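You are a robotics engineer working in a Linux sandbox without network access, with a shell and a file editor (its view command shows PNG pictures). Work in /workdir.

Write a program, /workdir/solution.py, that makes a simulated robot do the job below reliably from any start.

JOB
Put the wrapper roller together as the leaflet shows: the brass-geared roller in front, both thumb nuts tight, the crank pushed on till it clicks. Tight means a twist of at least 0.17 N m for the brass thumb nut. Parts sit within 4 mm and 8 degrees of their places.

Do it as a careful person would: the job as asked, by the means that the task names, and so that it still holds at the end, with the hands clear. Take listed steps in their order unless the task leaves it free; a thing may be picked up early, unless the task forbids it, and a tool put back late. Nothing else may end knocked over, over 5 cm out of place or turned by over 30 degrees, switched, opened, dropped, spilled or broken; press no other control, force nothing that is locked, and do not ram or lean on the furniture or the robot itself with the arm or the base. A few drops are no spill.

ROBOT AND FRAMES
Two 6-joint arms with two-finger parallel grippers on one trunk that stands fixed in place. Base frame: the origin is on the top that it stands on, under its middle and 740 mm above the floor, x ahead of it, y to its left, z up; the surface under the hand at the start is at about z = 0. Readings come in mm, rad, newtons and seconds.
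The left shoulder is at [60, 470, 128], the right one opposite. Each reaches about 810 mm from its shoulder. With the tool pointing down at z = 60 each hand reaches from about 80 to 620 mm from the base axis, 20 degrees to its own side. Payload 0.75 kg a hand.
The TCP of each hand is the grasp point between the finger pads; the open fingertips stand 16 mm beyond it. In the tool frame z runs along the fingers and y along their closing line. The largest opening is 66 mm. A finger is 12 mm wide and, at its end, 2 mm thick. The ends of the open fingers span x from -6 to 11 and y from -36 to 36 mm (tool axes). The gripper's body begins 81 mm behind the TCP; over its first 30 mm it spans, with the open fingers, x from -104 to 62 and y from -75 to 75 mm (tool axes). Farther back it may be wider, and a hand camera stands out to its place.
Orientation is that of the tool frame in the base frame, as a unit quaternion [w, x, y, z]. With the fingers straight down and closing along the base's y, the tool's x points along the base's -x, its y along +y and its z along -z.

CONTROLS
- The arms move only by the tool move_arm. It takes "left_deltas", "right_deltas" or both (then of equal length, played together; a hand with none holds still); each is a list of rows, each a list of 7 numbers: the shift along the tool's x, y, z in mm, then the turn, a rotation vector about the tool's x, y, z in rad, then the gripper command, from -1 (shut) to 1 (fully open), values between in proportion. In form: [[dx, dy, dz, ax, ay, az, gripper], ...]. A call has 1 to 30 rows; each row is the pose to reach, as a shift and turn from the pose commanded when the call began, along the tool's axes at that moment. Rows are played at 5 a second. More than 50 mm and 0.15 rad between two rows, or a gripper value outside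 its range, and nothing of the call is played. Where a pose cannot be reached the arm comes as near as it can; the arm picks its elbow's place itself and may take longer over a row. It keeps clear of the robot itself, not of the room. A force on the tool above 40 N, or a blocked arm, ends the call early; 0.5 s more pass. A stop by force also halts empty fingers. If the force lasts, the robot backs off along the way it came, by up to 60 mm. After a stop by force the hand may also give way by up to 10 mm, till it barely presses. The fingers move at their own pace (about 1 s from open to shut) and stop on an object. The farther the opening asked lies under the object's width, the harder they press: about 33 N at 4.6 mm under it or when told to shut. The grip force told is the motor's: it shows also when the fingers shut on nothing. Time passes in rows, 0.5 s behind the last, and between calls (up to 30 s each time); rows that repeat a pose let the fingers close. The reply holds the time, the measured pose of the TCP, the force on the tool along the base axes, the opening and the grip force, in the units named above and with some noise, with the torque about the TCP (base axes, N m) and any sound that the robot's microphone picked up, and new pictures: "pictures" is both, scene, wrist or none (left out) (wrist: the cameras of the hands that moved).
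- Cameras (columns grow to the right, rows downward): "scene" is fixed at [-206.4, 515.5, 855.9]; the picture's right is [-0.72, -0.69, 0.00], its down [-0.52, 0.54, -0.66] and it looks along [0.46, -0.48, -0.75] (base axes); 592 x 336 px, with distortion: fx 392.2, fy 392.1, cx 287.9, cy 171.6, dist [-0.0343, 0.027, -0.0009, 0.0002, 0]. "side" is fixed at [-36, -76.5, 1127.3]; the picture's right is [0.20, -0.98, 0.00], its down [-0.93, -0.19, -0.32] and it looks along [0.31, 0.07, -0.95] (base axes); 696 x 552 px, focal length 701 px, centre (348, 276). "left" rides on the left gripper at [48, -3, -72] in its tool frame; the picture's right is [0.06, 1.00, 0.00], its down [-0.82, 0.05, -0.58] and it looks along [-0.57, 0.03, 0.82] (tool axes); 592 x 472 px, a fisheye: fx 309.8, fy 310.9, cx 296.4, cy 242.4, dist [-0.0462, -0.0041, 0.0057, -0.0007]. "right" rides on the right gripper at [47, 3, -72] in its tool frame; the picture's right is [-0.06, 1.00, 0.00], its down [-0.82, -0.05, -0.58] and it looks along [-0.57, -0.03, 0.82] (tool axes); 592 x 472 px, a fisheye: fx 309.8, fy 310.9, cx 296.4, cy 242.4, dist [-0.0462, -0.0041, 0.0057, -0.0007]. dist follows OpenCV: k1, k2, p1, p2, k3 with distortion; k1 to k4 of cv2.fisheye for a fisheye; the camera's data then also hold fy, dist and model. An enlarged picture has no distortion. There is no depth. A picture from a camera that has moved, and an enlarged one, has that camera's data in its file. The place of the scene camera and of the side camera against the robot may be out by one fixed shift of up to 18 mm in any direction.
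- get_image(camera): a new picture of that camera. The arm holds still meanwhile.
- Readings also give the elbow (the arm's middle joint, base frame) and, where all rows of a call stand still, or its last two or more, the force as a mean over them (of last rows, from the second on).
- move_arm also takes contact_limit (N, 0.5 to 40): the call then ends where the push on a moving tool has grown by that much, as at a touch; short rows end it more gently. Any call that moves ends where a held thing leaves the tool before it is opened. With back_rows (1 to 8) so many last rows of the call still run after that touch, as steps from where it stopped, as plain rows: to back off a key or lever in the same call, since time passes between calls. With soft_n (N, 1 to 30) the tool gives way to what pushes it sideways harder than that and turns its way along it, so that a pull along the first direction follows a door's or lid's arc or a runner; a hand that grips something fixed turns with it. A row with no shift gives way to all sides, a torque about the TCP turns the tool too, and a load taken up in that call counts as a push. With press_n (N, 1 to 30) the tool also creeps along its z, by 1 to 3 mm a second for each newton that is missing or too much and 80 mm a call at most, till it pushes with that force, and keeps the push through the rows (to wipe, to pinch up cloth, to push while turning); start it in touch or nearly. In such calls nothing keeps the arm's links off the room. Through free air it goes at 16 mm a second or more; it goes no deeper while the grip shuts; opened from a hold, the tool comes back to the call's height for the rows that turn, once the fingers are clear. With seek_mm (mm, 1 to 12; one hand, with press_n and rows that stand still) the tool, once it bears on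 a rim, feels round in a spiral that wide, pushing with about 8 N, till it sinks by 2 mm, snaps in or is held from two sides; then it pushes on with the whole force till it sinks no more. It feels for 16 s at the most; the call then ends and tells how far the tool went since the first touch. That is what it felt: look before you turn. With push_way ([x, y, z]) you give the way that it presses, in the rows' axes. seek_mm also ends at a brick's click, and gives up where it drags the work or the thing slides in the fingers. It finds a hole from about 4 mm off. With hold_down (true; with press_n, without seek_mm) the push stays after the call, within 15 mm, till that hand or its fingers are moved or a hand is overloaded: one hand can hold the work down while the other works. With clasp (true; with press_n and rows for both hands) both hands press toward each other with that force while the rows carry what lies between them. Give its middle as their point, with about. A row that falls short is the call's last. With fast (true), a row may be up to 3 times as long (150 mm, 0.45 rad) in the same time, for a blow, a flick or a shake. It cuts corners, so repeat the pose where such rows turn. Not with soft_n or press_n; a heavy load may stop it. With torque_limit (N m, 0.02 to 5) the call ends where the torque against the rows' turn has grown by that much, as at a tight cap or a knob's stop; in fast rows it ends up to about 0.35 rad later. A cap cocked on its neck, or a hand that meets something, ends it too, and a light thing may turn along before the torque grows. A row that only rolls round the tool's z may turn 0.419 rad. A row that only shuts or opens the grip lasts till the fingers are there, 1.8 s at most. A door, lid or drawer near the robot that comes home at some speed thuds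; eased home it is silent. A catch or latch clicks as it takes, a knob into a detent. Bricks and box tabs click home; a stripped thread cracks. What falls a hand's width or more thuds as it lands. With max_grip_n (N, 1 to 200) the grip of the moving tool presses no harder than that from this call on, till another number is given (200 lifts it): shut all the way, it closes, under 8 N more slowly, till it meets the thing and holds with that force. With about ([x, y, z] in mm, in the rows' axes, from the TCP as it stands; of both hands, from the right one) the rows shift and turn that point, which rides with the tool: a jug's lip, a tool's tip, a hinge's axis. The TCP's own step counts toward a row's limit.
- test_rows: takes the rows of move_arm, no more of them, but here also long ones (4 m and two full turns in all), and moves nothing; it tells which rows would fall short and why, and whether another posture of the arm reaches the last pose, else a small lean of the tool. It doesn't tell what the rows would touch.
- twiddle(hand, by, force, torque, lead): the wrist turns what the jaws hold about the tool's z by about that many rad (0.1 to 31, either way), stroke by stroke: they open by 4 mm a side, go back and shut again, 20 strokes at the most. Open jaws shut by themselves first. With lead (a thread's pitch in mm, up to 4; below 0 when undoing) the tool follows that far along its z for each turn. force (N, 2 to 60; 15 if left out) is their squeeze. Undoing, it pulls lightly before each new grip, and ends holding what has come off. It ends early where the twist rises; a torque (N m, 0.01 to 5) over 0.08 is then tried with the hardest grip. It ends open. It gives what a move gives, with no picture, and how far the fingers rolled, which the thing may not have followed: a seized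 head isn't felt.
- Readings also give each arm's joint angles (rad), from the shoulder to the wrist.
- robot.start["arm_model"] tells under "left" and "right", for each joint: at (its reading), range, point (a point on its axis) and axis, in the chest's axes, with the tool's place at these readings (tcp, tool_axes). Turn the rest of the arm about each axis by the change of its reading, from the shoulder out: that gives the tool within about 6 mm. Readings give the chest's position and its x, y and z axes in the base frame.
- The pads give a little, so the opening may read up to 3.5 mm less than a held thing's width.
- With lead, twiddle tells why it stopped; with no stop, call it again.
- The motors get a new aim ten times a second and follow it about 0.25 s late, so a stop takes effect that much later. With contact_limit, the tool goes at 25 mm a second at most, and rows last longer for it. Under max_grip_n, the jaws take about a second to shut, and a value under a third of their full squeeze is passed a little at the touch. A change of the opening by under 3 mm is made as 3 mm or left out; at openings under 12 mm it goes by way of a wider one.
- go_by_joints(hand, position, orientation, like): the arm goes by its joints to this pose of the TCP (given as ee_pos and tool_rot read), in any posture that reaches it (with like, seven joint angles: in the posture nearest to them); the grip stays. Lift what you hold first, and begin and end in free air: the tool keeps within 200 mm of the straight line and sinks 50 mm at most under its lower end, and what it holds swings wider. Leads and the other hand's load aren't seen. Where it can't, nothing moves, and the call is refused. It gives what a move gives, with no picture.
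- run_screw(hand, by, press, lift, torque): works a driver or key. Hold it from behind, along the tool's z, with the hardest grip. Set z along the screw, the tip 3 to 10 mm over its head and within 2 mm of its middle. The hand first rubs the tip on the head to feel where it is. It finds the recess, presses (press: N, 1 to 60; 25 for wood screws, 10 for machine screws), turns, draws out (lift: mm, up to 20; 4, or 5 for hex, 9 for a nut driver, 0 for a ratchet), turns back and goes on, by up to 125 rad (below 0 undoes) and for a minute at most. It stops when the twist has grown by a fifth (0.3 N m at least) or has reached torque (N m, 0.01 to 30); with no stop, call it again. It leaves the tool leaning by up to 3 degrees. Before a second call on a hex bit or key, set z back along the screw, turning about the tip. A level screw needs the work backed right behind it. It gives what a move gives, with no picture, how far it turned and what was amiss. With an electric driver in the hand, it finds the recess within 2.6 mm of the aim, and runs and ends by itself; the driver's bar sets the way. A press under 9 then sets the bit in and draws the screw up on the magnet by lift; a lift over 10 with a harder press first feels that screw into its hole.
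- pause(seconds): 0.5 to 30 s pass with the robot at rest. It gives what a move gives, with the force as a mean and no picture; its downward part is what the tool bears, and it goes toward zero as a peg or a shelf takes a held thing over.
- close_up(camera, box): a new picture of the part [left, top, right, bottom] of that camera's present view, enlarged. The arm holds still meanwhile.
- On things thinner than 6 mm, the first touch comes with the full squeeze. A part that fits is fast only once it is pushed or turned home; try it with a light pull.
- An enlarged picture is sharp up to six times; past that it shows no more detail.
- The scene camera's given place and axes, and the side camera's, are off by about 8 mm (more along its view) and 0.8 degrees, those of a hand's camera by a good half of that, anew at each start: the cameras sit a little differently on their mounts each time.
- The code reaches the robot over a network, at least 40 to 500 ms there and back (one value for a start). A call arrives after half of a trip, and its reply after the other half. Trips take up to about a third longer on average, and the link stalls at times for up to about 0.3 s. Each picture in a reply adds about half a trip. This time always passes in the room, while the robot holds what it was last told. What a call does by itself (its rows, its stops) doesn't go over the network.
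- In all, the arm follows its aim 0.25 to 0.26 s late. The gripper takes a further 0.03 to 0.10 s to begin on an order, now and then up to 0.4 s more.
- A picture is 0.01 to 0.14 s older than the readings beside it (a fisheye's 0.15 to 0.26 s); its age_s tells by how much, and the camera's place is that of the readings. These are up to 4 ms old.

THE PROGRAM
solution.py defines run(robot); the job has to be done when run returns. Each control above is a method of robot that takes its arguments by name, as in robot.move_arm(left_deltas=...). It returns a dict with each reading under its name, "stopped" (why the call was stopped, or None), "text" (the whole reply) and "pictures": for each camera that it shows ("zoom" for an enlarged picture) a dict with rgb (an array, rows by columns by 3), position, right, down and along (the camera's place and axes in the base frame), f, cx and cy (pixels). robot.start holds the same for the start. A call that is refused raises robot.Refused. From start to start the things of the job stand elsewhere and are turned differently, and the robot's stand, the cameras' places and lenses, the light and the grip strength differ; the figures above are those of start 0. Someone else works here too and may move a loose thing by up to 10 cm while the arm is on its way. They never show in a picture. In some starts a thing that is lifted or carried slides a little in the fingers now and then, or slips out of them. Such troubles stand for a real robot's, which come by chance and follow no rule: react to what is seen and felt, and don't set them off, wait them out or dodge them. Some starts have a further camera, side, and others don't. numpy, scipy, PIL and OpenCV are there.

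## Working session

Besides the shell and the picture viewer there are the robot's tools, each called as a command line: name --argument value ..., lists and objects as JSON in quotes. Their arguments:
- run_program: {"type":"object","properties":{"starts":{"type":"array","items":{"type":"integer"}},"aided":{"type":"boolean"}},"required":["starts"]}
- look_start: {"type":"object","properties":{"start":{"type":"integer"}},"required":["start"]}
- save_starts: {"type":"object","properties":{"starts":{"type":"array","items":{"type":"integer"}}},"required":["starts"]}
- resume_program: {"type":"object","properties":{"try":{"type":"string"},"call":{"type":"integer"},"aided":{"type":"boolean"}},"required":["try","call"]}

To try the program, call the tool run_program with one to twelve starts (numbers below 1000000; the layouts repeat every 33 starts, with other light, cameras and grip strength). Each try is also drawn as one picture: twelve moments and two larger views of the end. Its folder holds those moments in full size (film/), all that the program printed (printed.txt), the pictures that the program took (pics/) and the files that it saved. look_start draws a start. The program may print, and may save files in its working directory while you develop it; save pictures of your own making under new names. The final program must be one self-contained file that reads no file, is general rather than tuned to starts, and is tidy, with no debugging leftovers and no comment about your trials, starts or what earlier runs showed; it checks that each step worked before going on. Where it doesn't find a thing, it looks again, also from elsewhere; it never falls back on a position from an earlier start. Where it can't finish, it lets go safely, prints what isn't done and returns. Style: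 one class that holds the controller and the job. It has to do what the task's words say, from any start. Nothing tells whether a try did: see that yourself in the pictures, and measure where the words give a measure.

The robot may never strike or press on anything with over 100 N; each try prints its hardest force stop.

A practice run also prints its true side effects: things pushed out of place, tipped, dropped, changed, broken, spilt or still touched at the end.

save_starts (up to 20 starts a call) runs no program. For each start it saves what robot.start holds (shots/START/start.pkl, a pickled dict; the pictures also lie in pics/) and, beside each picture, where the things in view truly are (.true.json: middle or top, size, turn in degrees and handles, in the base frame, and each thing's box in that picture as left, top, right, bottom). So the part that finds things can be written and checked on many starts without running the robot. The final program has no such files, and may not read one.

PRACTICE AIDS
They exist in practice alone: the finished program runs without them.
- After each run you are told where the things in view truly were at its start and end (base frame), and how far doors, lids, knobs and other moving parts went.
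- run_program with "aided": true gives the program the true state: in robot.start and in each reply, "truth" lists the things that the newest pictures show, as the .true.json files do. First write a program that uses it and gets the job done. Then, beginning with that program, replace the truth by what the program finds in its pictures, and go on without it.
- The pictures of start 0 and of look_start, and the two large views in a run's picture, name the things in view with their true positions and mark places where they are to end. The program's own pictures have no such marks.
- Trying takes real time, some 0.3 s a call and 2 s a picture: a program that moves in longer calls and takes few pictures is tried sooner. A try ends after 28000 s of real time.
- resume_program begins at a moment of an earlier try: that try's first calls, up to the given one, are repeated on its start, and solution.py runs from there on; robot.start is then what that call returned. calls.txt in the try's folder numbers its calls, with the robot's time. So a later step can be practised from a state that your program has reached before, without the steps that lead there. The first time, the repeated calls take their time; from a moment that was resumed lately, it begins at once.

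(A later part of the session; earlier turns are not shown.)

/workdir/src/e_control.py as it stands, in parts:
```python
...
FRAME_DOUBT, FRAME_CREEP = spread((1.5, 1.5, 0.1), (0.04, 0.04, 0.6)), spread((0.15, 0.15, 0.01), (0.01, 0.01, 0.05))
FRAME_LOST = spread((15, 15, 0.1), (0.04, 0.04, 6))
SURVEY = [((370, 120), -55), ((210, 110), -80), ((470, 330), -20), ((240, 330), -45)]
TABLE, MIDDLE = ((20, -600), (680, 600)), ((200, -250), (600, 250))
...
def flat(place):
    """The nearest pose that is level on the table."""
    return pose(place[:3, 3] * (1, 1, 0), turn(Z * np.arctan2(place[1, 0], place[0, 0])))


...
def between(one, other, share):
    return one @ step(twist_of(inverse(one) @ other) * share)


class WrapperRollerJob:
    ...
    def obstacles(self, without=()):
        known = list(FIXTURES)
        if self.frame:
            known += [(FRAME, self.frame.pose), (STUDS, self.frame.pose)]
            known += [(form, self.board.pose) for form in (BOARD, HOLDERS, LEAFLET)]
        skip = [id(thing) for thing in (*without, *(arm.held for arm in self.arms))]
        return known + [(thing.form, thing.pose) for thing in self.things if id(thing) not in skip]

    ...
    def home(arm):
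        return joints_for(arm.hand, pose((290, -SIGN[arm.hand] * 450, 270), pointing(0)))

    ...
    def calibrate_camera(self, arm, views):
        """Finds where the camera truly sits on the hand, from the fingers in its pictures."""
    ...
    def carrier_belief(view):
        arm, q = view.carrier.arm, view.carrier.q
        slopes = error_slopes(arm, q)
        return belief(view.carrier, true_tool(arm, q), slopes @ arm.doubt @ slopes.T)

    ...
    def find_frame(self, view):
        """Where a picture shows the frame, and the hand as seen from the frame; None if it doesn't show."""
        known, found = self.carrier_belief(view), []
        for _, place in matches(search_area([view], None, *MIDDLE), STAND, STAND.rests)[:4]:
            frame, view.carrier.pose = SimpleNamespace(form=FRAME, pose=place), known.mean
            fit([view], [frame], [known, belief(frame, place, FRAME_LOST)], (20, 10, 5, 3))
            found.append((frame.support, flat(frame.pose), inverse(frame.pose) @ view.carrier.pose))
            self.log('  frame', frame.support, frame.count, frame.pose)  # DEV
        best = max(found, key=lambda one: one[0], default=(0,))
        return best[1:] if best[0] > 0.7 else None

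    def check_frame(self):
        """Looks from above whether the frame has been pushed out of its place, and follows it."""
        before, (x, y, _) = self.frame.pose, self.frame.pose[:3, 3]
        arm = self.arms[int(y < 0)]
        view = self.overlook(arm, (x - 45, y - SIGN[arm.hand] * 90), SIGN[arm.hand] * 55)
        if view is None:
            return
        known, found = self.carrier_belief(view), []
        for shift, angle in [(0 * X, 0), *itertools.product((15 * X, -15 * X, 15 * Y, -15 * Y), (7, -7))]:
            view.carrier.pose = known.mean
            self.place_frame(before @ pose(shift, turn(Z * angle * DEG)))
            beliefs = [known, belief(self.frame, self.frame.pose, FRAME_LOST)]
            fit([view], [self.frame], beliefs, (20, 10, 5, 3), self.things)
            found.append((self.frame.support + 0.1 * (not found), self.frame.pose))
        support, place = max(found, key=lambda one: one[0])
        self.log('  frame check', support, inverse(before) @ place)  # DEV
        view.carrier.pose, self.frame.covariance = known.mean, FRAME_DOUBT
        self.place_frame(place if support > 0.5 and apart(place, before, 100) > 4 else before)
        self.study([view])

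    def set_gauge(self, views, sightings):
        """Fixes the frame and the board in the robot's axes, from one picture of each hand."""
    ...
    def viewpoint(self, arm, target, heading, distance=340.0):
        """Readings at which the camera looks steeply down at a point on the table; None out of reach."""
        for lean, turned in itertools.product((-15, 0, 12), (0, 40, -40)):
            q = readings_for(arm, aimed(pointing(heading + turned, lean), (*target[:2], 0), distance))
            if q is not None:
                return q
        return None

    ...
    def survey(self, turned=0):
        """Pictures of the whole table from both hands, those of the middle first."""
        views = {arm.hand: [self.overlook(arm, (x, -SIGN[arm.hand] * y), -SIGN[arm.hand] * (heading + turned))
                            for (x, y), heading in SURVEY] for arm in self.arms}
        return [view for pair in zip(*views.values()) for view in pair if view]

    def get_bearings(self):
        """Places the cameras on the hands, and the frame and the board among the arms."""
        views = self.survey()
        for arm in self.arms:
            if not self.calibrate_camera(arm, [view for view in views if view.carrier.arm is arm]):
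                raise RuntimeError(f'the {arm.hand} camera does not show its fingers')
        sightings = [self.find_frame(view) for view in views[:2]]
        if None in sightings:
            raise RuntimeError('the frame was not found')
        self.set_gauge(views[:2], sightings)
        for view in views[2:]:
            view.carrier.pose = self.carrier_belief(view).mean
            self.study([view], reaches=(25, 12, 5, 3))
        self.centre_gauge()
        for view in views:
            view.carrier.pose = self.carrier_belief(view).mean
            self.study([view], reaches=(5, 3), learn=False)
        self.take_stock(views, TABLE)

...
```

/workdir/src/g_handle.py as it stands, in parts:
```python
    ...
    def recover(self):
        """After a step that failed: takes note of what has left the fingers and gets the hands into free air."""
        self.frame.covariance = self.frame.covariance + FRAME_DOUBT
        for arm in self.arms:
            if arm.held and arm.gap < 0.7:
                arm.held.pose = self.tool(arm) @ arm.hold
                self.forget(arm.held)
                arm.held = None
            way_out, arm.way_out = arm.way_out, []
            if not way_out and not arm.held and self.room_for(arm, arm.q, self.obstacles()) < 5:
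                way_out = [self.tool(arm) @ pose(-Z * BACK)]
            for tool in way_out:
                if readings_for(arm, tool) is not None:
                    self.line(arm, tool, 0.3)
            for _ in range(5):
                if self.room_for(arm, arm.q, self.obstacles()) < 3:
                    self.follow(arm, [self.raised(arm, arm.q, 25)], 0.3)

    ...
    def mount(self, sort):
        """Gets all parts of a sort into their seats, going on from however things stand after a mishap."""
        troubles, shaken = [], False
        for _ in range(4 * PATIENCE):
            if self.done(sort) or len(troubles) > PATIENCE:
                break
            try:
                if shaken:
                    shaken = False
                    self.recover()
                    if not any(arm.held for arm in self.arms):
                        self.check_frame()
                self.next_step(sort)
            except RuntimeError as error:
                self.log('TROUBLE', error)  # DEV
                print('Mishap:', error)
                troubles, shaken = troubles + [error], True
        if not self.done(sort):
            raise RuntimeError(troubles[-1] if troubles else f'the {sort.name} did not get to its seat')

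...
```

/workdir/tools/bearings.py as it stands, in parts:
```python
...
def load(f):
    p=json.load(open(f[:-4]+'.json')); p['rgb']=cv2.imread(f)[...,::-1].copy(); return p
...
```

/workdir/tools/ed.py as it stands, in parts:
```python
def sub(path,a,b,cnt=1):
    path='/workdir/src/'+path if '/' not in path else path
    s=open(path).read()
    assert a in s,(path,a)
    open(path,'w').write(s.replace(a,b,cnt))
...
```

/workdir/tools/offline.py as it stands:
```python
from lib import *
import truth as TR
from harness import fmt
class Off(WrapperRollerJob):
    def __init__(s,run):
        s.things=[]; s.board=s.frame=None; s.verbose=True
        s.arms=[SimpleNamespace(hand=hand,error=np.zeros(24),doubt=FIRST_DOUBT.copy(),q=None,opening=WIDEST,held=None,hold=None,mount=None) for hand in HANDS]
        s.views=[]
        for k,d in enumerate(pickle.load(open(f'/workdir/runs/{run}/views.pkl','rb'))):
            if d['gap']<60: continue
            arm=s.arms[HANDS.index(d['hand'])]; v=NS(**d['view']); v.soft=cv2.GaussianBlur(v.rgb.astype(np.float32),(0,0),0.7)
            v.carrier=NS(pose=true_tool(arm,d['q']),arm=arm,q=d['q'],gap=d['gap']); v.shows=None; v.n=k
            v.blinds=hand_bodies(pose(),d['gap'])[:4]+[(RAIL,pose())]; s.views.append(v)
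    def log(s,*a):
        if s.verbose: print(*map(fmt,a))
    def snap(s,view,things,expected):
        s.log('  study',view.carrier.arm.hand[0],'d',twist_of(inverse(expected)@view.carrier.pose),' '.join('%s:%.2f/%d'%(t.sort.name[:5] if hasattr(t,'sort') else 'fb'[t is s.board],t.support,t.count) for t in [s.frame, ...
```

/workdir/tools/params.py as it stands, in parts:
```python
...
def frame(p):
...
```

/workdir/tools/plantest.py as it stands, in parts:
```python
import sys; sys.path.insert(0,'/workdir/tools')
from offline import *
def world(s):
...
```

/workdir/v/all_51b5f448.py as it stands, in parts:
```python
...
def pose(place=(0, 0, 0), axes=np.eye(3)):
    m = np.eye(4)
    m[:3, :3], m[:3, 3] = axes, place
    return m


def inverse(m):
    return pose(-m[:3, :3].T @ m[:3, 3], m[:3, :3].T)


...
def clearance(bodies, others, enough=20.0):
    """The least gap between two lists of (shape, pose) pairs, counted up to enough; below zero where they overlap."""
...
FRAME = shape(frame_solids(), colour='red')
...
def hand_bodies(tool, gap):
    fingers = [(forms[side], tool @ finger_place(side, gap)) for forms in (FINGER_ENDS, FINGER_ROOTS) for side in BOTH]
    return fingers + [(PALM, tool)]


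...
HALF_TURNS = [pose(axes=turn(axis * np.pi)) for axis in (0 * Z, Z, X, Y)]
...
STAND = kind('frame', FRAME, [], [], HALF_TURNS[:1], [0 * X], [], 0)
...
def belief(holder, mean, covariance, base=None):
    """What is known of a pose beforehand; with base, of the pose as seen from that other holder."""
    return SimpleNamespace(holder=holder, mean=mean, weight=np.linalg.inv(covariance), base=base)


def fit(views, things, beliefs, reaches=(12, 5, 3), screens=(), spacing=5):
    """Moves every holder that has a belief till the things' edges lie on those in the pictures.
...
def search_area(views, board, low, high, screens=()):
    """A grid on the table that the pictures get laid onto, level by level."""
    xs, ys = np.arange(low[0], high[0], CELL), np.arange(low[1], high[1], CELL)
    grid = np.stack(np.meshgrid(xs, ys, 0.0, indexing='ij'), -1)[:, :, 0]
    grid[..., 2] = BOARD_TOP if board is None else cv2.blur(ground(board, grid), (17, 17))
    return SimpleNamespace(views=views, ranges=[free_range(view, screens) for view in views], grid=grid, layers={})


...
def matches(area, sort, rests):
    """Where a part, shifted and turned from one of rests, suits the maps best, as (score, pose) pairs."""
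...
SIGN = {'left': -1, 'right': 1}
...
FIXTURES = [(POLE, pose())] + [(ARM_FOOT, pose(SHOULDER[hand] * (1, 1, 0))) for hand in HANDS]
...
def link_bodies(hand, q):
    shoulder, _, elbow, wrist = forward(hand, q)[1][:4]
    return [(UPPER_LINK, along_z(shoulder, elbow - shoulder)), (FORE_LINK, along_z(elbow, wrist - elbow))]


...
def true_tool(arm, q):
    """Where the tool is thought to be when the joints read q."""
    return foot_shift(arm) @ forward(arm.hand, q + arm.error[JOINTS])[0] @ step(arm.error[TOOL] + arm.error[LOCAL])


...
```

```bash
cd /workdir && python3 - <<'EOF'
import sys
sys.path.insert(0,'/workdir/tools')
from ed import sub,between
E,G='e_control.py','g_handle.py'
between(E,"        known, found = self.carrier_belief(view), []\n        for _, place in matches(search_area([view], None","    def check_frame",'''        known, guesses = self.carrier_belief(view), matches(search_area([view], None, *MIDDLE), STAND, STAND.rests)[:5]
        found = []
        for shift, (_, guess), flip in itertools.product((0, 20, -20), guesses, HALF_TURNS[:2]):
            place = guess @ flip @ pose(Y * shift)
            frame, view.carrier.pose = SimpleNamespace(form=FRAME, pose=place), known.mean
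            fit([view], [frame], [known, belief(frame, place, FRAME_LOST)], (20, 10, 5, 3))
            found.append((frame.support, flat(frame.pose), inverse(frame.pose) @ view.carrier.pose))
            self.log('  frame', frame.support, frame.count, frame.pose)  # DEV
            if frame.support > 0.85:
                break
        best = max(found, key=lambda one: one[0], default=(0,))
        return best[1:] if best[0] > 0.7 else None

''')
between(E,"    def get_bearings(self):","        self.set_gauge(views[:2], sightings)",'''    def first_sight(self):
        """Pictures of the table by which the cameras are placed on the hands, and what the first two show of the frame.

        Where that fails, the hands look again from other sides."""
        for turned in (0, 25, -25):
            views = self.survey(turned)
            if all(self.calibrate_camera(arm, [view for view in views if view.carrier.arm is arm]) for arm in self.arms):
                sightings = [self.find_frame(view) for view in views[:2]]
                if None not in sightings:
                    return views, sightings
        raise LookupError('the frame was not found')

    def get_bearings(self):
        """Places the frame and the board among the arms, and finds the parts."""
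        views, sightings = self.first_sight()
''')
sub(G,'''gets the hands into free air."""
        self.frame.covariance = self.frame.covariance + FRAME_DOUBT
''','''gets the hands into free air."""
''')
sub(G,'''                print('Mishap:', error)
''','''                print('Mishap:', error)
                self.frame.covariance = self.frame.covariance + FRAME_DOUBT
''')
EOF
cat > /tmp/t_surv.py <<'EOF'
import sys; sys.path.insert(0,'/workdir/tools')
from plantest import *
for s in (0,7,8,13):
    j=world(s); out=[]
    for turned in (0,25,-25):
        r=[]
        for arm in j.arms:
            arm.gap=66; last=j.home(arm)
            for (x,y),h in SURVEY:
                q=j.viewpoint(arm,(x,-SIGN[arm.hand]*y),-SIGN[arm.hand]*(h+turned))
                if q is None: r.append(None); continue
                ob=[b for b in j.obstacles() if b not in [] and not any(b is f for f in FIXTURES)]
                r.append(int(min(clearance(hand_bodies(true_tool(arm,p),66)+link_bodies(arm.hand,p),ob,99) for p in np.linspace(last,q,12)))); last=q
        out.append(r)
    print(s,j.frame.pose[:2,3],out)
EOF
python3 /tmp/t_surv.py; python3 - <<'EOF'
import glob,os,json,numpy as np
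d='/workdir/runs/057_start363/'
fs=[f for f in sorted(glob.glob(d+'pics/*.png'),key=lambda f:int(os.path.basename(f).split('_')[0])) if not os.path.basename(f).startswith('000')]
calls=[l.split() for l in open(d+'calls.txt') if 'get_image' in l]
for f,c in list(zip(fs,calls))[15:62]: print(os.path.basename(f)[:5],c[0],np.round(json.load(open(f[:-4]+'.json'))['position']).astype(int).tolist(),end=' | ')
EOF
```

```text
0 [415.   0.] [[99, 99, 50, 51, 99, 94, 55, 55], [92, 92, 39, 39, 77, 77, 57, 74], [86, 86, 43, 43, 85, 83, 54, 60]]
7 [415.   0.] [[99, 99, 50, 51, 99, 99, 55, 55], [92, 92, 39, 39, 81, 81, 57, 74], [86, 86, 43, 43, 85, 85, 54, 60]]
8 [365. -50.] [[95, 99, 31, 46, 83, 81, 32, 32], [70, 78, 29, 55, 70, 72, 29, 36], [88, 87, 29, 29, 74, 74, 29, 29]]
13 [415. -50.] [[99, 99, 58, 77, 99, 99, 56, 56], [85, 85, 57, 65, 87, 91, 38, 38], [94, 91, 59, 60, 94, 94, 41, 41]]
110_l 90 [360, -43, 182] | 111_r 91 [83, -171, 66] | 119_r 97 [516, -322, 158] | 133_r 109 [460, -2, 228] | 134_l 110 [466, 205, 312] | 139_r 115 [458, -6, 235] | 140_l 116 [466, 205, 312] | 160_l 134 [466, 204, 312] | 167_r 140 [458, -37, 243] | 168_l 141 [466, 203, 312] | 176_r 147 [558, -450, 155] | 188_r 158 [585, -463, 123] | 189_l 159 [397, -71, 170] | 201_l 170 [398, -71, 170] | 202_r 171 [585, -453, 154] | 208_r 176 [600, -347, 148] | 225_r 192 [284, 18, 151] | 226_l 193 [429, 176, 319] | 245_l 211 [429, 174, 319] | 252_r 217 [232, 1, 114] | 253_l 218 [429, 174, 319] | 260_l 224 [417, 245, 166] | 271_l 235 [380, -43, 210] | 272_r 236 [476, -245, 147] | 277_l 240 [382, -42, 210] | 278_r 241 [477, -244, 147] | 292_l 255 [353, -39, 250] | 293_r 256 [478, -244, 147] | 298_l 260 [488, 298, 178] | 309_l 270 [421, -8, 227] | 310_r 271 [175, -124, 151] | 322_l 283 [428, 11, 271] | 323_r 284 [175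, -124, 150] | 327_l 288 [288, 71, 184] | 342_l 301 [452, 88, 239] | 343_r 302 [486, -158, 153] | 346_l 305 [454, 89, 244] | 347_r 306 [486, -158, 153] | 360_l 319 [453, 92, 267] | 361_r 320 [487, -157, 153] | 368_r 326 [234, 22, 168] | 378_r 336 [462, -99, 253] | 379_l 337 [494, 156, 161] | 387_r 345 [461, -98, 238] | 388_l 346 [494, 155, 161] | 409_r 366 [459, -100, 264] | 410_l 367 [494, 154, 160] | 
```

```bash
cd /workdir && ls && wc -l src/*.py && awk 'length>120 {print FILENAME": "FNR}' src/*.py; cat tools/bearings.py | head -80
```

```text
final_039.py
final_049.py
final_057.py
pics
runs
shots
solution.py
src
src_036
src_038
src_042
src_044
src_048
start0
tools
v
   191 src/a_geometry.py
   201 src/b_parts.py
   226 src/c_vision.py
   180 src/c_wsearch.py
   113 src/d_arm.py
   521 src/e_control.py
   115 src/f_plan.py
   534 src/g_handle.py
  2081 total
src/e_control.py: 196
src/e_control.py: 206
src/e_control.py: 432
src/e_control.py: 492
src/g_handle.py: 50
src/g_handle.py: 135
src/g_handle.py: 216
src/g_handle.py: 299
"""offline: the survey pictures of built runs -> views"""
import sys,json,os; sys.path.insert(0,'/workdir/tools')
from offline import *
def mounts(s):
    st=pickle.load(open(f'/workdir/shots/{s}/start.pkl','rb')); out={}
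    for h in HANDS:
        w,x,y,z=st[h+'_tool_rot']; read=pose(st[h+'_ee_pos'],Rotation.from_quat([x,y,z,w]).as_matrix())
        out[h]=inverse(read)@camera_in(st['pictures'][h])
    return out
def load(f):
    p=json.load(open(f[:-4]+'.json')); p['rgb']=cv2.imread(f)[...,::-1].copy(); return p
def survey_of(run,M):
    j=Off.__new__(Off); j.things=[]; j.board=j.frame=None; j.verbose=False; j.missed=[]; j.snap=lambda *a:None
    j.arms=[NS(hand=h,error=np.zeros(24),doubt=FIRST_DOUBT.copy(),q=None,opening=WIDEST,held=None,hold=None,mount=M[h]) for h in HANDS]
    fs=[f for f in sorted(glob.glob(f'/workdir/runs/{run}/pics/0*.png')) if not os.path.basename(f).startswith('000')][:8]
    V={h:[] for h in HANDS}
    for f in fs:
        h=f[:-4].split('_')[-1]; arm=j.arms[HANDS.index(h)]; p=load(f)
        q=joints_for(h,camera_in(p)@inverse(M[h]))
        V[h].append(make_view(p,NS(pose=true_tool(arm,q),arm=arm,q=q,gap=66.0),M[h],hand_bodies(pose(),66)[:4]+[(RAIL,pose())]))
    return j,[v for pair in zip(*V.values()) for v in pair]
if __name__=='__main__':
    for s in (0,1,2): print(s,{h:fmt(m) for h,m in mounts(s).items()})
    j,views=survey_of('057_start380',mounts(0)); j.verbose=True
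    for arm in j.arms: j.calibrate_camera(arm,[v for v in views if v.carrier.arm is arm])
    for v in views[:2]:
        print([(round(float(s),2),fmt(p)) for s,p in matches(search_area([v],None,*MIDDLE),STAND,STAND.rests)[:6]])
        j.find_frame(v)
```

```bash
cd /workdir && cat src/e_control.py
```

```text
# ---------------------------------------------------------------- the controller and the job

FRAME_DOUBT, FRAME_CREEP = spread((1.5, 1.5, 0.1), (0.04, 0.04, 0.6)), spread((0.15, 0.15, 0.01), (0.01, 0.01, 0.05))
FRAME_LOST = spread((15, 15, 0.1), (0.04, 0.04, 6))
SURVEY = [((370, 120), -55), ((210, 110), -80), ((470, 330), -20), ((240, 330), -45)]
TABLE, MIDDLE = ((20, -600), (680, 600)), ((200, -250), (600, 250))
SPOTS = [(x, y) for x in (-135, -165, -105, -240) for y in (0, 50, -50, 100, -100)]
BACK, LIFT, PATIENCE = 30.0, 30.0, 8
SEAT_DOUBT = spread((1.5, 1.5, 0.5), (0.4, 0.4, 1))
FEELING = np.array([(0, 0), (1.3, 0), (0, 1.3), (-1.3, 0), (0, -1.3)])
WOUND_BACK, STROKE, SNUG, PROOFS = 2.75, 5.2, 0.13, (0.26, 0.24, 0.22, 0.2)
HANGING = [pose((0, -out, 1), turn(X * droop * DEG)) for out, droop in ((8, 8), (13, 16), (0, 0))]
HOLD_DOUBT = spread((3, 1, 3), (1.2, 6, 1.5))
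SLIDES = [np.zeros(6)] + [s * size * np.eye(6)[axis] for axis, size in ((4, 0.2), (2, 7), (0, 7), (3, 0.2), (4, 0.45))
                          for s in BOTH]


def strain(q):
    """A cost for postures that are stretched out or near a joint's limit."""
    return 12 * max(0, 0.9 - q[2]) ** 2 + 10 * np.maximum(0, 0.15 - np.minimum(q - JOINT_LOW, JOINT_HIGH - q)).sum()


def flat(place):
    """The nearest pose that is level on the table."""
    return pose(place[:3, 3] * (1, 1, 0), turn(Z * np.arctan2(place[1, 0], place[0, 0])))


def apart(one, other, lever=40.0):
    """How far two poses differ, in mm; a turn counts by what it moves at the end of lever."""
    twist = twist_of(inverse(one) @ other)
    return np.hypot(np.linalg.norm(twist[:3]), lever * np.linalg.norm(twist[3:]))


def aimed(axes, target, distance):
    """The tool pose with these axes at which the camera has a point well in view, so far away."""
    return pose(target - axes @ (distance * unit((-0.36, 0, 0.93)) + (48, 0, -72)), axes)


def seated(sort, seat, place):
    """Whether a part at this place is well within what counts as that seat; a nut may be anywhere on its thread."""
    miss = inverse(seat) @ place
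    axes, shift = miss[:3, :3], apply(miss, sort.form.centre) - sort.form.centre
    angle = np.linalg.norm(turn_of(axes)) if sort.spin is None else np.arccos(min(1, sort.spin @ axes @ sort.spin))
    if sort is NUT:
        return np.linalg.norm(shift - Z * np.clip(shift[2], -THREAD, 0)) < sort.leeway and angle < 14 * DEG
    return np.linalg.norm(shift) < sort.leeway and angle < 6 * DEG


def between(one, other, share):
    return one @ step(twist_of(inverse(one) @ other) * share)


class WrapperRollerJob:
    """Puts the wrapper roller together. A step that goes wrong raises RuntimeError and is tried anew."""

    def __init__(self, robot):
        self.robot, self.things, self.missed, self.clicked = robot, [], [], False
        self.board = self.frame = self.last_place = None
        self.arms = [SimpleNamespace(hand=hand, error=np.zeros(24), doubt=FIRST_DOUBT.copy(), sag=FIRST_SAG,
                                     q=None, opening=WIDEST, held=None, hold=None, mount=None, way_out=[], misses=[])
                     for hand in HANDS]
        self.note(robot.start)

    # ------------------------------------------------------------ readings

    def note(self, reply):
        """Takes over the readings of a reply; what is known of an arm's local error fades as it moves."""
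        self.reply = reply
        self.clicked |= any(sound in str(reply.get('heard')) for sound in ('snap', 'click'))
        for arm in self.arms:
            w, x, y, z = reply[arm.hand + '_tool_rot']
            arm.read = pose(reply[arm.hand + '_ee_pos'], Rotation.from_quat([x, y, z, w]).as_matrix())
            arm.joints, arm.gap = list(reply[arm.hand + '_joint angles']), reply[arm.hand + '_finger_gap']
            q = np.delete(arm.joints, 2)
            slope, miss = jacobian(arm.hand, q)[:3], twist_of(inverse(forward(arm.hand, q)[0]) @ arm.read)[:3]
            q = q + np.linalg.solve(slope.T @ slope + 3e4 * np.eye(6), slope.T @ miss)
            if arm.q is not None:
                self.fade(arm, np.linalg.norm(q - arm.q))
            arm.q = q
        return reply

    @staticmethod
    def fade(arm, amount):
        keep = np.ones(24)
        keep[LOCAL] = np.exp(-amount)
        arm.error, arm.doubt = arm.error * keep, arm.doubt * np.outer(keep, keep)
        arm.doubt[LOCAL, LOCAL] += (1 - np.exp(-2 * amount)) * LOCAL_DOUBT

    @staticmethod
    def tool(arm):
        return true_tool(arm, arm.q)

    def other(self, arm):
        return self.arms[arm is self.arms[0]]

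    # ------------------------------------------------------------ moving

    def synchronise(self, arm):
        """Makes the arm's command known by sending it to where it is; only in free air."""
        x, y, z, w = Rotation.from_matrix(arm.read[:3, :3]).as_quat()
        self.halted(arm)
        try:
            self.note(self.robot.go_by_joints(hand=arm.hand, position=arm.aim[:3, 3].tolist(),
                                              orientation=[float(v) for v in (w, x, y, z)], like=arm.joints))
        except self.robot.Refused:
            pass

    @staticmethod
    def halted(arm):
        """After a stop the command is where the arm stands."""
        arm.aim, arm.command, arm.goal, arm.ways = arm.read, arm.q, arm.q, np.zeros(6)

    def play(self, arm, commands, pace=1.0, **options):
        """Sends the arm's command through these joint angles; False if the move was stopped."""
        poses, last = [], arm.command
        for q in commands:
            count = int(np.abs(q - last).max() / (0.12 * pace)) + 1
            while True:
                rows = [forward(arm.hand, last + (q - last) * k / count)[0] for k in range(count + 1)]
                steps = np.array([twist_of(inverse(a) @ b) for a, b in zip(rows, rows[1:])]).reshape(-1, 2, 3)
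                if np.all(np.linalg.norm(steps, axis=2) < np.array([40, 0.125]) * pace):
                    break
                count += 1
            poses += rows[1:]
            last = q
        while poses:
            rows, poses = poses[:22], poses[22:]
            deltas = [[*twist_of(inverse(arm.aim) @ row).tolist(), float(2 * arm.opening / WIDEST - 1)] for row in rows]
            reply = self.note(self.robot.move_arm(**{arm.hand + '_deltas': deltas}, pictures='none', **options))
            if reply['stopped']:
                self.log('stopped', arm.hand, reply['stopped'])  # DEV
                self.halted(arm)
                return False
            arm.aim = rows[-1]
        arm.command = last
        return True

    def follow(self, arm, path, pace=1.0, learn=0.0):
        """Takes the joint readings through path; each command leads its joint by its sag and its slack in friction."""
        commands = []
        for goal in path:
            before, arm.ways = arm.ways, np.sign(goal - arm.goal) * (np.abs(goal - arm.goal) > 0.001)
            if np.any(arm.ways * before < np.abs(arm.ways)):
                commands.append(arm.goal + arm.sag + (0.2 * before + 0.8 * arm.ways) * SLACK)
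            commands.append(goal + arm.sag + arm.ways * SLACK)
            arm.goal = goal
        if not self.play(arm, commands, pace):
            raise RuntimeError(f'the {arm.hand} arm was stopped: {self.reply["stopped"]}')
        self.trace(arm, learn)  # DEV
        arm.sag = np.clip(arm.sag + learn * (arm.goal - arm.q), *SAG_LIMITS)

    def reach(self, arm, tool):
        q = nearest_readings(arm, tool)
        if apart(true_tool(arm, q), tool) > 10:
            raise RuntimeError(f'a pose is out of reach of the {arm.hand} arm')
        return q

    def line(self, arm, tool, pace=0.6, learn=0.0):
        """A straight move of the true tool."""
        start = true_tool(arm, arm.goal)
        count = int(apart(start, tool, 100) / 20) + 1
        self.follow(arm, [self.reach(arm, between(start, tool, (k + 1) / count)) for k in range(count)], pace, learn)

    def settle(self, arm, tool, way, within=0.8, points=((0, 0, 0),), tries=7):
        """Comes to a pose with every joint turning as it will on the way on, till points of the tool are so near
        their lines along that way. Tells how far off they stay."""
        q = self.reach(arm, tool)
        onward = np.linalg.solve(jacobian(arm.hand, q + arm.error[JOINTS]), np.r_[way @ tool[:3, :3], 0, 0, 0])
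        ways = np.where(onward > -0.0001, 1, -1)
        for attempt in range(tries):
            self.follow(arm, [q - ways * RUN_UP, q], learn=0.8 if attempt == 0 else 0.5)
            miss = apply(self.tool(arm), points) - apply(tool, points)
            off = np.linalg.norm(miss - 0.65 * np.outer(miss @ way, way), axis=1).max()
            if off <= within:
                break
        return off

    def relax(self, arm):
        """Takes the strain off an arm: its command goes to the middle of the band in which friction holds it."""
        arm.goal, arm.ways = arm.q, np.zeros(6)
        self.play(arm, [arm.q + arm.sag])

    def push(self, arm, tool, way, most):
        """Pushes along a line through a pose, harder and harder up to most newtons, till there is a click or the hand
        strays. Tells how far short of the pose it ends."""
        for force in range(6, most + 1, 3):
            miss = self.tool(arm)[:3, 3] - tool[:3, 3]
            if self.clicked or miss @ way > 7 or np.linalg.norm(np.cross(miss, way)) > 6:
                break
            q = self.reach(arm, moved(tool, way * (miss @ way)))
            torques = jacobian(arm.hand, q)[:3].T @ (force * way @ tool[:3, :3])
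            if not self.play(arm, [q + arm.sag + arm.ways * SLACK + torques / STIFFNESS], 0.3):
                break
            self.log('    push', force, self.tool(arm)[:3, 3] - tool[:3, 3], self.reply[arm.hand + '_ft_force'], self.clicked)  # DEV
        short = (tool[:3, 3] - self.tool(arm)[:3, 3]) @ way
        self.relax(arm)
        return short

    def roll(self, arm, angle, stride=0.4, **options):
        """Turns the hand about its own axis; True if the torque against it stopped the turn."""
        count = int(abs(angle) / stride) + 1
        rows = [[0, 0, 0, 0, 0, angle * (k + 1) / count, float(2 * arm.opening / WIDEST - 1)] for k in range(count)]
        stopped = self.note(self.robot.move_arm(**{arm.hand + '_deltas': rows}, pictures='none', **options))['stopped']
        self.log('    roll', angle, apply(inverse(self.frame.pose), self.tool(arm)[:3, 3]), arm.q[5], arm.gap, -np.dot(self.reply[arm.hand + '_ft_torque'], arm.read[:3, 2]), (stopped or '')[:60])  # DEV
        if stopped:
            self.halted(arm)
            self.relax(arm)
        else:
            change = np.eye(6)[5] * SIGN[arm.hand] * angle
            arm.aim = arm.aim @ pose(axes=turn(Z * angle))
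            arm.command, arm.goal = arm.command + change, arm.goal + change
        return 'torque' in (stopped or '')

    def set_fingers(self, arm, opening):
        arm.opening = float(np.clip(opening, 0, WIDEST))
        self.play(arm, [arm.command])

    # ------------------------------------------------------------ keeping clear

    def bodies(self, arm, tool, gap=None, held=True):
        """The hand at a pose, with what it holds."""
        carried = [(arm.held.form, tool @ arm.hold)] if held and arm.held else []
        return hand_bodies(tool, max(arm.gap, arm.opening) if gap is None else gap) + carried

    def obstacles(self, without=()):
        known = list(FIXTURES)
        if self.frame:
            known += [(FRAME, self.frame.pose), (STUDS, self.frame.pose)]
            known += [(form, self.board.pose) for form in (BOARD, HOLDERS, LEAFLET)]
        skip = [id(thing) for thing in (*without, *(arm.held for arm in self.arms))]
        return known + [(thing.form, thing.pose) for thing in self.things if id(thing) not in skip]

    def room_for(self, arm, q, obstacles):
        """The least gap between an arm at these readings and its surroundings."""
        bodies = self.bodies(arm, true_tool(arm, q))
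        links = link_bodies(arm.hand, q + arm.error[JOINTS])
        return min(clearance(bodies, obstacles), min(lowest(*body) for body in bodies),
                   clearance(links, [body for body in obstacles if body is not own_foot(arm.hand)]))

    def raised(self, arm, q, height):
        """Readings with the tool so much higher, and nearer to the shoulder where the reach asks for it."""
        tool = true_tool(arm, q)
        inward = unit((SHOULDER[arm.hand] - tool[:3, 3]) * (1, 1, 0))
        options = (readings_for(arm, moved(tool, Z * height + inward * shift)) for shift in (0, 25, 50, 90, 140))
        return next((option for option in options if option is not None), q)

    def travel(self, arm, goal, margin=12.0):
        """Goes to these readings by the joints, over whatever is in the way."""
        partner = self.other(arm)
        obstacles = self.obstacles() + self.bodies(partner, self.tool(partner)) + link_bodies(partner.hand, partner.q)
        ends = self.room_for(arm, arm.q, obstacles), self.room_for(arm, goal, obstacles)
        best, best_path = -np.inf, None
        heights = sorted(itertools.product((0, 40, 90, 160, 240), repeat=2), key=lambda pair: (max(pair), sum(pair)))
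        for first, second, by_home in [(*pair, home) for home in (False, True) for pair in heights]:
            path = [self.raised(arm, arm.q, first)] * bool(first) + [self.home(arm)] * by_home
            path += [self.raised(arm, goal, second)] * bool(second) + [goal]
            samples = np.vstack([np.linspace(a, b, int(np.abs(b - a).max() / 0.035) + 2)[1:]
                                 for a, b in zip([arm.q] + path, path)])
            worst = np.inf
            for k in np.argsort(np.arange(len(samples)) * 0.618034 % 1):
                needed = min(margin, ends[0] - 1 + 1.5 * k, ends[1] - 1 + 1.5 * (len(samples) - 1 - k))
                worst = min(worst, self.room_for(arm, samples[k], obstacles) - needed)
                if worst < min(best, 0):
                    break
            if worst > best:
                best, best_path = worst, path
            if best >= 0:
                break
        if best < 4 - margin:
            raise RuntimeError(f'no free way for the {arm.hand} arm')
        self.follow(arm, best_path, 0.7 if arm.held else 1.0, learn=0.5)

    @staticmethod
    def home(arm):
        return joints_for(arm.hand, pose((290, -SIGN[arm.hand] * 450, 270), pointing(0)))

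    def park(self, arm):
        if np.abs(arm.q - self.home(arm)).max() > 0.1:
            self.travel(arm, self.home(arm))

    # ------------------------------------------------------------ looking

    def look(self, *arms):
        """Pictures from these hands, taken once the arms have come to rest."""
        self.note(self.robot.pause(seconds=0.5))
        for arm in arms:
            picture, partner = self.robot.get_image(camera=arm.hand)['pictures'][arm.hand], self.other(arm)
            if arm.mount is None:
                arm.mount = inverse(arm.read) @ camera_in(picture)
            carrier = SimpleNamespace(pose=self.tool(arm), arm=arm, q=arm.q, gap=arm.gap)
            blinds = hand_bodies(self.tool(partner), partner.gap) + link_bodies(partner.hand, partner.q)
            blinds = [(form, inverse(carrier.pose) @ place) for form, place in blinds]
            own = hand_bodies(pose(), arm.gap)[:4] + [(RAIL, pose())]
            arm.view = make_view(picture, carrier, arm.mount, own + blinds)
            self.keep(arm.view)  # DEV
        return [arm.view for arm in arms]

    def calibrate_camera(self, arm, views):
        """Finds where the camera truly sits on the hand, from the fingers in its pictures."""
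        camera, fingers, copies = SimpleNamespace(pose=arm.mount), [], []
        for view in views:
            places = {side: finger_place(side, view.carrier.gap) for side in BOTH}
            shows = [SimpleNamespace(form=FINGER_ENDS[side], pose=places[side]) for side in BOTH]
            roots = [(FINGER_ROOTS[side], inverse(arm.mount) @ places[side]) for side in BOTH]
            changes = dict(carrier=camera, mount=pose(), blinds=roots, shows=shows)
            copies.append(SimpleNamespace(**{**vars(view), **changes}))
            fingers += shows
        as_told = belief(camera, arm.mount, spread((2.3, 2.3, 5), 0.4))
        fit(copies, fingers, [as_told], reaches=(40, 25, 12, 6, 3), spacing=4)
        self.log('mount', arm.hand, twist_of(inverse(arm.mount) @ camera.pose), [f.support for f in fingers])  # DEV
        if np.mean([finger.support for finger in fingers]) < 0.5:
            return False
        arm.mount = camera.pose
        for view in views:
            view.mount = arm.mount
        return True

    @staticmethod
    def carrier_belief(view):
        arm, q = view.carrier.arm, view.carrier.q
        slopes = error_slopes(arm, q)
        return belief(view.carrier, true_tool(arm, q), slopes @ arm.doubt @ slopes.T)

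    def study(self, views, things=(), beliefs=(), reaches=(12, 5, 3), learn=True):
        """Fits pictures to the frame, the board and these things, and corrects the arms' errors by them."""
        before, known = self.frame.pose, [self.carrier_belief(view) for view in views]
        screens = [thing for thing in self.things if not any(thing is one for one in things)]
        screens.append(SimpleNamespace(form=STUDS, pose=self.frame.pose))
        standing = belief(self.frame, before, self.frame.covariance + FRAME_CREEP)
        fit(views, [self.frame, self.board, *things], [*known, standing, *beliefs], reaches, screens)
        self.snap(views, things, [prior.mean for prior in known])  # DEV
        self.place_frame(self.frame.pose if self.frame.support > 0.5 else before)
        if learn and (self.frame.support > 0.5 or self.frame.count < 40):
            for prior in known:
                carrier, arm = prior.holder, prior.holder.arm
                gain = arm.doubt @ error_slopes(arm, carrier.q).T @ prior.weight
                arm.error = arm.error + gain @ twist_of(inverse(prior.mean) @ carrier.pose)
                arm.doubt = arm.doubt + gain @ (carrier.covariance - np.linalg.inv(prior.weight)) @ gain.T

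    def place_frame(self, place):
        """Notes where the frame stands, with all that is seated in it."""
        self.frame.pose = flat(place)
        for thing in self.things:
            if thing.seat is not None:
                thing.pose = self.frame.pose @ thing.seat

    def find_frame(self, view):
        """Where a picture shows the frame, and the hand as seen from the frame; None if it doesn't show."""
        known, guesses = self.carrier_belief(view), matches(search_area([view], None, *MIDDLE), STAND, STAND.rests)[:5]
        found = []
        for shift, (_, guess), flip in itertools.product((0, 20, -20), guesses, HALF_TURNS[:2]):
            place = guess @ flip @ pose(Y * shift)
            frame, view.carrier.pose = SimpleNamespace(form=FRAME, pose=place), known.mean
            fit([view], [frame], [known, belief(frame, place, FRAME_LOST)], (20, 10, 5, 3))
            found.append((frame.support, flat(frame.pose), inverse(frame.pose) @ view.carrier.pose))
            self.log('  frame', frame.support, frame.count, frame.pose)  # DEV
            if frame.support > 0.85:
                break
        best = max(found, key=lambda one: one[0], default=(0,))
        return best[1:] if best[0] > 0.7 else None

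    def check_frame(self):
        """Looks from above whether the frame has been pushed out of its place, and follows it."""
        before, (x, y, _) = self.frame.pose, self.frame.pose[:3, 3]
        arm = self.arms[int(y < 0)]
        view = self.overlook(arm, (x - 45, y - SIGN[arm.hand] * 90), SIGN[arm.hand] * 55)
        if view is None:
            return
        known, found = self.carrier_belief(view), []
        for shift, angle in [(0 * X, 0), *itertools.product((15 * X, -15 * X, 15 * Y, -15 * Y), (7, -7))]:
            view.carrier.pose = known.mean
            self.place_frame(before @ pose(shift, turn(Z * angle * DEG)))
            beliefs = [known, belief(self.frame, self.frame.pose, FRAME_LOST)]
            fit([view], [self.frame], beliefs, (20, 10, 5, 3), self.things)
            found.append((self.frame.support + 0.1 * (not found), self.frame.pose))
        support, place = max(found, key=lambda one: one[0])
        self.log('  frame check', support, inverse(before) @ place)  # DEV
        view.carrier.pose, self.frame.covariance = known.mean, FRAME_DOUBT
        self.place_frame(place if support > 0.5 and apart(place, before, 100) > 4 else before)
        self.study([view])

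    def set_gauge(self, views, sightings):
        """Fixes the frame and the board in the robot's axes, from one picture of each hand."""
        place = flat(between(sightings[0][0], sightings[1][0], 0.5))
        self.frame = SimpleNamespace(form=FRAME, pose=place)
        self.board = SimpleNamespace(form=BOARD, pose=place)
        for view, (_, hand) in zip(views, sightings):
            view.carrier.pose = place @ hand
        beliefs = [belief(self.frame, place, FRAME_DOUBT),
                   belief(self.board, place, spread((5, 5, 0.1), (0.04, 0.04, 1)))]
        fit(views, [self.frame, self.board], beliefs + [self.carrier_belief(view) for view in views])
        self.frame.pose, self.board.pose = flat(self.frame.pose), flat(self.board.pose)
        self.study(views, reaches=(3,))

    def centre_gauge(self):
        """Shifts all that is known so that the shoulders, as the pictures have placed them, are where they belong."""
        left, right = (apply(foot_shift(arm), SHOULDER[arm.hand]) for arm in self.arms)
        middle = flat(pose((left + right) / 2, np.c_[np.cross(unit(left - right), Z), unit(left - right), Z]))
        shift = pose(SHOULDER['left'] * X) @ inverse(middle)
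        self.frame.pose, self.board.pose = shift @ self.frame.pose, shift @ self.board.pose
        for arm in self.arms:
            arm.error[FOOT] = twist_of(pose(-SHOULDER[arm.hand]) @ shift @ foot_shift(arm) @ pose(SHOULDER[arm.hand]))

    def fixed_screens(self):
        return [self.frame, SimpleNamespace(form=LEAFLET, pose=self.board.pose)]

    def lying_guesses(self, area, sort):
        """Likely poses of a part on the bare table or board."""
        occupied = [(thing.sort.bulk, thing.pose) for thing in self.things] + [(STAND.bulk, self.frame.pose), *FIXTURES]
        return (match for match in matches(area, sort, sort.rests) if not overlaps(sort.bulk, match[1], occupied))

    def propped_guesses(self, area, sort):
        """Likely poses of a part on top of other things or against them."""
        props, known = [body for body in self.obstacles() if body[0] is not BOARD], []
        for score, place in matches(area, sort, propped(sort)):
            if all(apart(place, other) > 12 for other in known) and -7 < clearance([(sort.form, place)], props) < 7:
                known.append(place)
                yield score, place

    def candidate(self, views, sort, place, is_propped=False, instead_of=None):
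        """A part fitted from a guess to the best of these pictures, with its merit."""
        thing = SimpleNamespace(sort=sort, form=sort.form, pose=place, seat=None, tight=False, propped=is_propped)
        screens = [self.frame] + [other for other in self.things if other is not instead_of]
        views = sorted(views, key=lambda view: -len(visible_edges(view, thing, screens, 4).index))[:4]
        for reaches in ((8, 5), (5, 3)):
            means, doubt = self.expected(thing)
            refit(views, thing, screens, means, doubt, reaches=reaches, spacing=3)
        edges = (0.7 * thing.support + 0.3 * thing.detail) * thing.count / (thing.count + 8)
        thing.merit = edges ** 1.5 * tint_share(views, thing, screens) ** 0.3 * (0.9 if is_propped else 1)
        self.log('  candidate', sort.name, is_propped, thing.support, thing.detail, thing.count, thing.merit, thing.pose)  # DEV
        return thing

    def sort_out_nut(self, views, nut):
        """A nut looks much the same however it lies, so every way is tried."""
        if not nut.propped:
            options = [self.candidate(views, NUT, place, instead_of=nut)
                       for place in [nut.pose, *tumbled(NUT, nut.pose)]]
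            nut.pose = max(options, key=lambda option: option.merit * (1.1 if option is options[0] else 1)).pose

    def expected(self, thing):
        """The poses that a part that isn't held may have near the one it is thought to have, and their covariance."""
        if thing.propped or lowest(thing.form, thing.pose) > BOARD_TOP + 4:
            return [thing.pose], spread(3, 5)
        return resting(thing.sort, thing.pose, self.board)

    def search(self, area, sort, count, anyhow):
        """Up to count parts of a sort that the area's pictures show; with anyhow, also those that don't lie flat."""
        guesses = [(*guess, False) for guess in itertools.islice(self.lying_guesses(area, sort), 3 + 2 * count)]
        guesses += [(*guess, True) for guess in itertools.islice(self.propped_guesses(area, sort), 10 * anyhow)]
        found, taken = [], []
        for (score, place, is_propped), twin in itertools.product(guesses, sort.twins):
            found.append(self.candidate(area.views, sort, place @ twin, is_propped))
            found[-1].merit *= score ** 0.3
        for thing in sorted(found, key=lambda one: -one.merit):
            if (thing.merit > 0.3 and clearance([(sort.form, thing.pose)], self.obstacles()) > -6
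                    and not overlaps(sort.bulk, thing.pose, [(sort.bulk, other.pose) for other in taken])):
                taken.append(thing)
        return taken[:count]

    def viewpoint(self, arm, target, heading, distance=340.0):
        """Readings at which the camera looks steeply down at a point on the table; None out of reach."""
        for lean, turned in itertools.product((-15, 0, 12), (0, 40, -40)):
            q = readings_for(arm, aimed(pointing(heading + turned, lean), (*target[:2], 0), distance))
            if q is not None:
                return q
        return None

    def overlook(self, arm, target, heading):
        """A picture of the table round a point; None if that is out of reach."""
        q = self.viewpoint(arm, target, heading)
        if q is None:
            return None
        self.park(self.other(arm))
        arm.opening = WIDEST
        self.travel(arm, q)
        return self.look(arm)[0]

    def survey(self, turned=0):
        """Pictures of the whole table from both hands, those of the middle first."""
        views = {arm.hand: [self.overlook(arm, (x, -SIGN[arm.hand] * y), -SIGN[arm.hand] * (heading + turned))
                            for (x, y), heading in SURVEY] for arm in self.arms}
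        return [view for pair in zip(*views.values()) for view in pair if view]

    def first_sight(self):
        """Pictures of the table by which the cameras are placed on the hands, and what the first two show of the frame.

        Where that fails, the hands look again from other sides."""
        for turned in (0, 25, -25):
            views = self.survey(turned)
            if all(self.calibrate_camera(arm, [view for view in views if view.carrier.arm is arm]) for arm in self.arms):
                sightings = [self.find_frame(view) for view in views[:2]]
                if None not in sightings:
                    return views, sightings
        raise LookupError('the frame was not found')

    def get_bearings(self):
        """Places the frame and the board among the arms, and finds the parts."""
        views, sightings = self.first_sight()
        self.set_gauge(views[:2], sightings)
        for view in views[2:]:
            view.carrier.pose = self.carrier_belief(view).mean
            self.study([view], reaches=(25, 12, 5, 3))
        self.centre_gauge()
        for view in views:
            view.carrier.pose = self.carrier_belief(view).mean
            self.study([view], reaches=(5, 3), learn=False)
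        self.take_stock(views, TABLE)

    def take_stock(self, views, bounds, lost=None):
        """Searches the pictures for all parts not yet known; a lost sort may have fallen anyhow, even into a seat."""
        area = search_area(views, self.board, *bounds, self.fixed_screens() + self.things)
        for sort in SEARCH_ORDER:
            missing = len(sort.seats) - sum(thing.sort is sort for thing in self.things)
            for thing in self.search(area, sort, missing, sort is lost) if missing else ():
                if sort is NUT and lost is NUT:
                    self.sort_out_nut(views, thing)
                if any(seated(sort, self.frame.pose @ target.seat, thing.pose) for target in self.seat_targets(sort)):
                    thing.seat = inverse(self.frame.pose) @ thing.pose
                self.things.append(thing)
```

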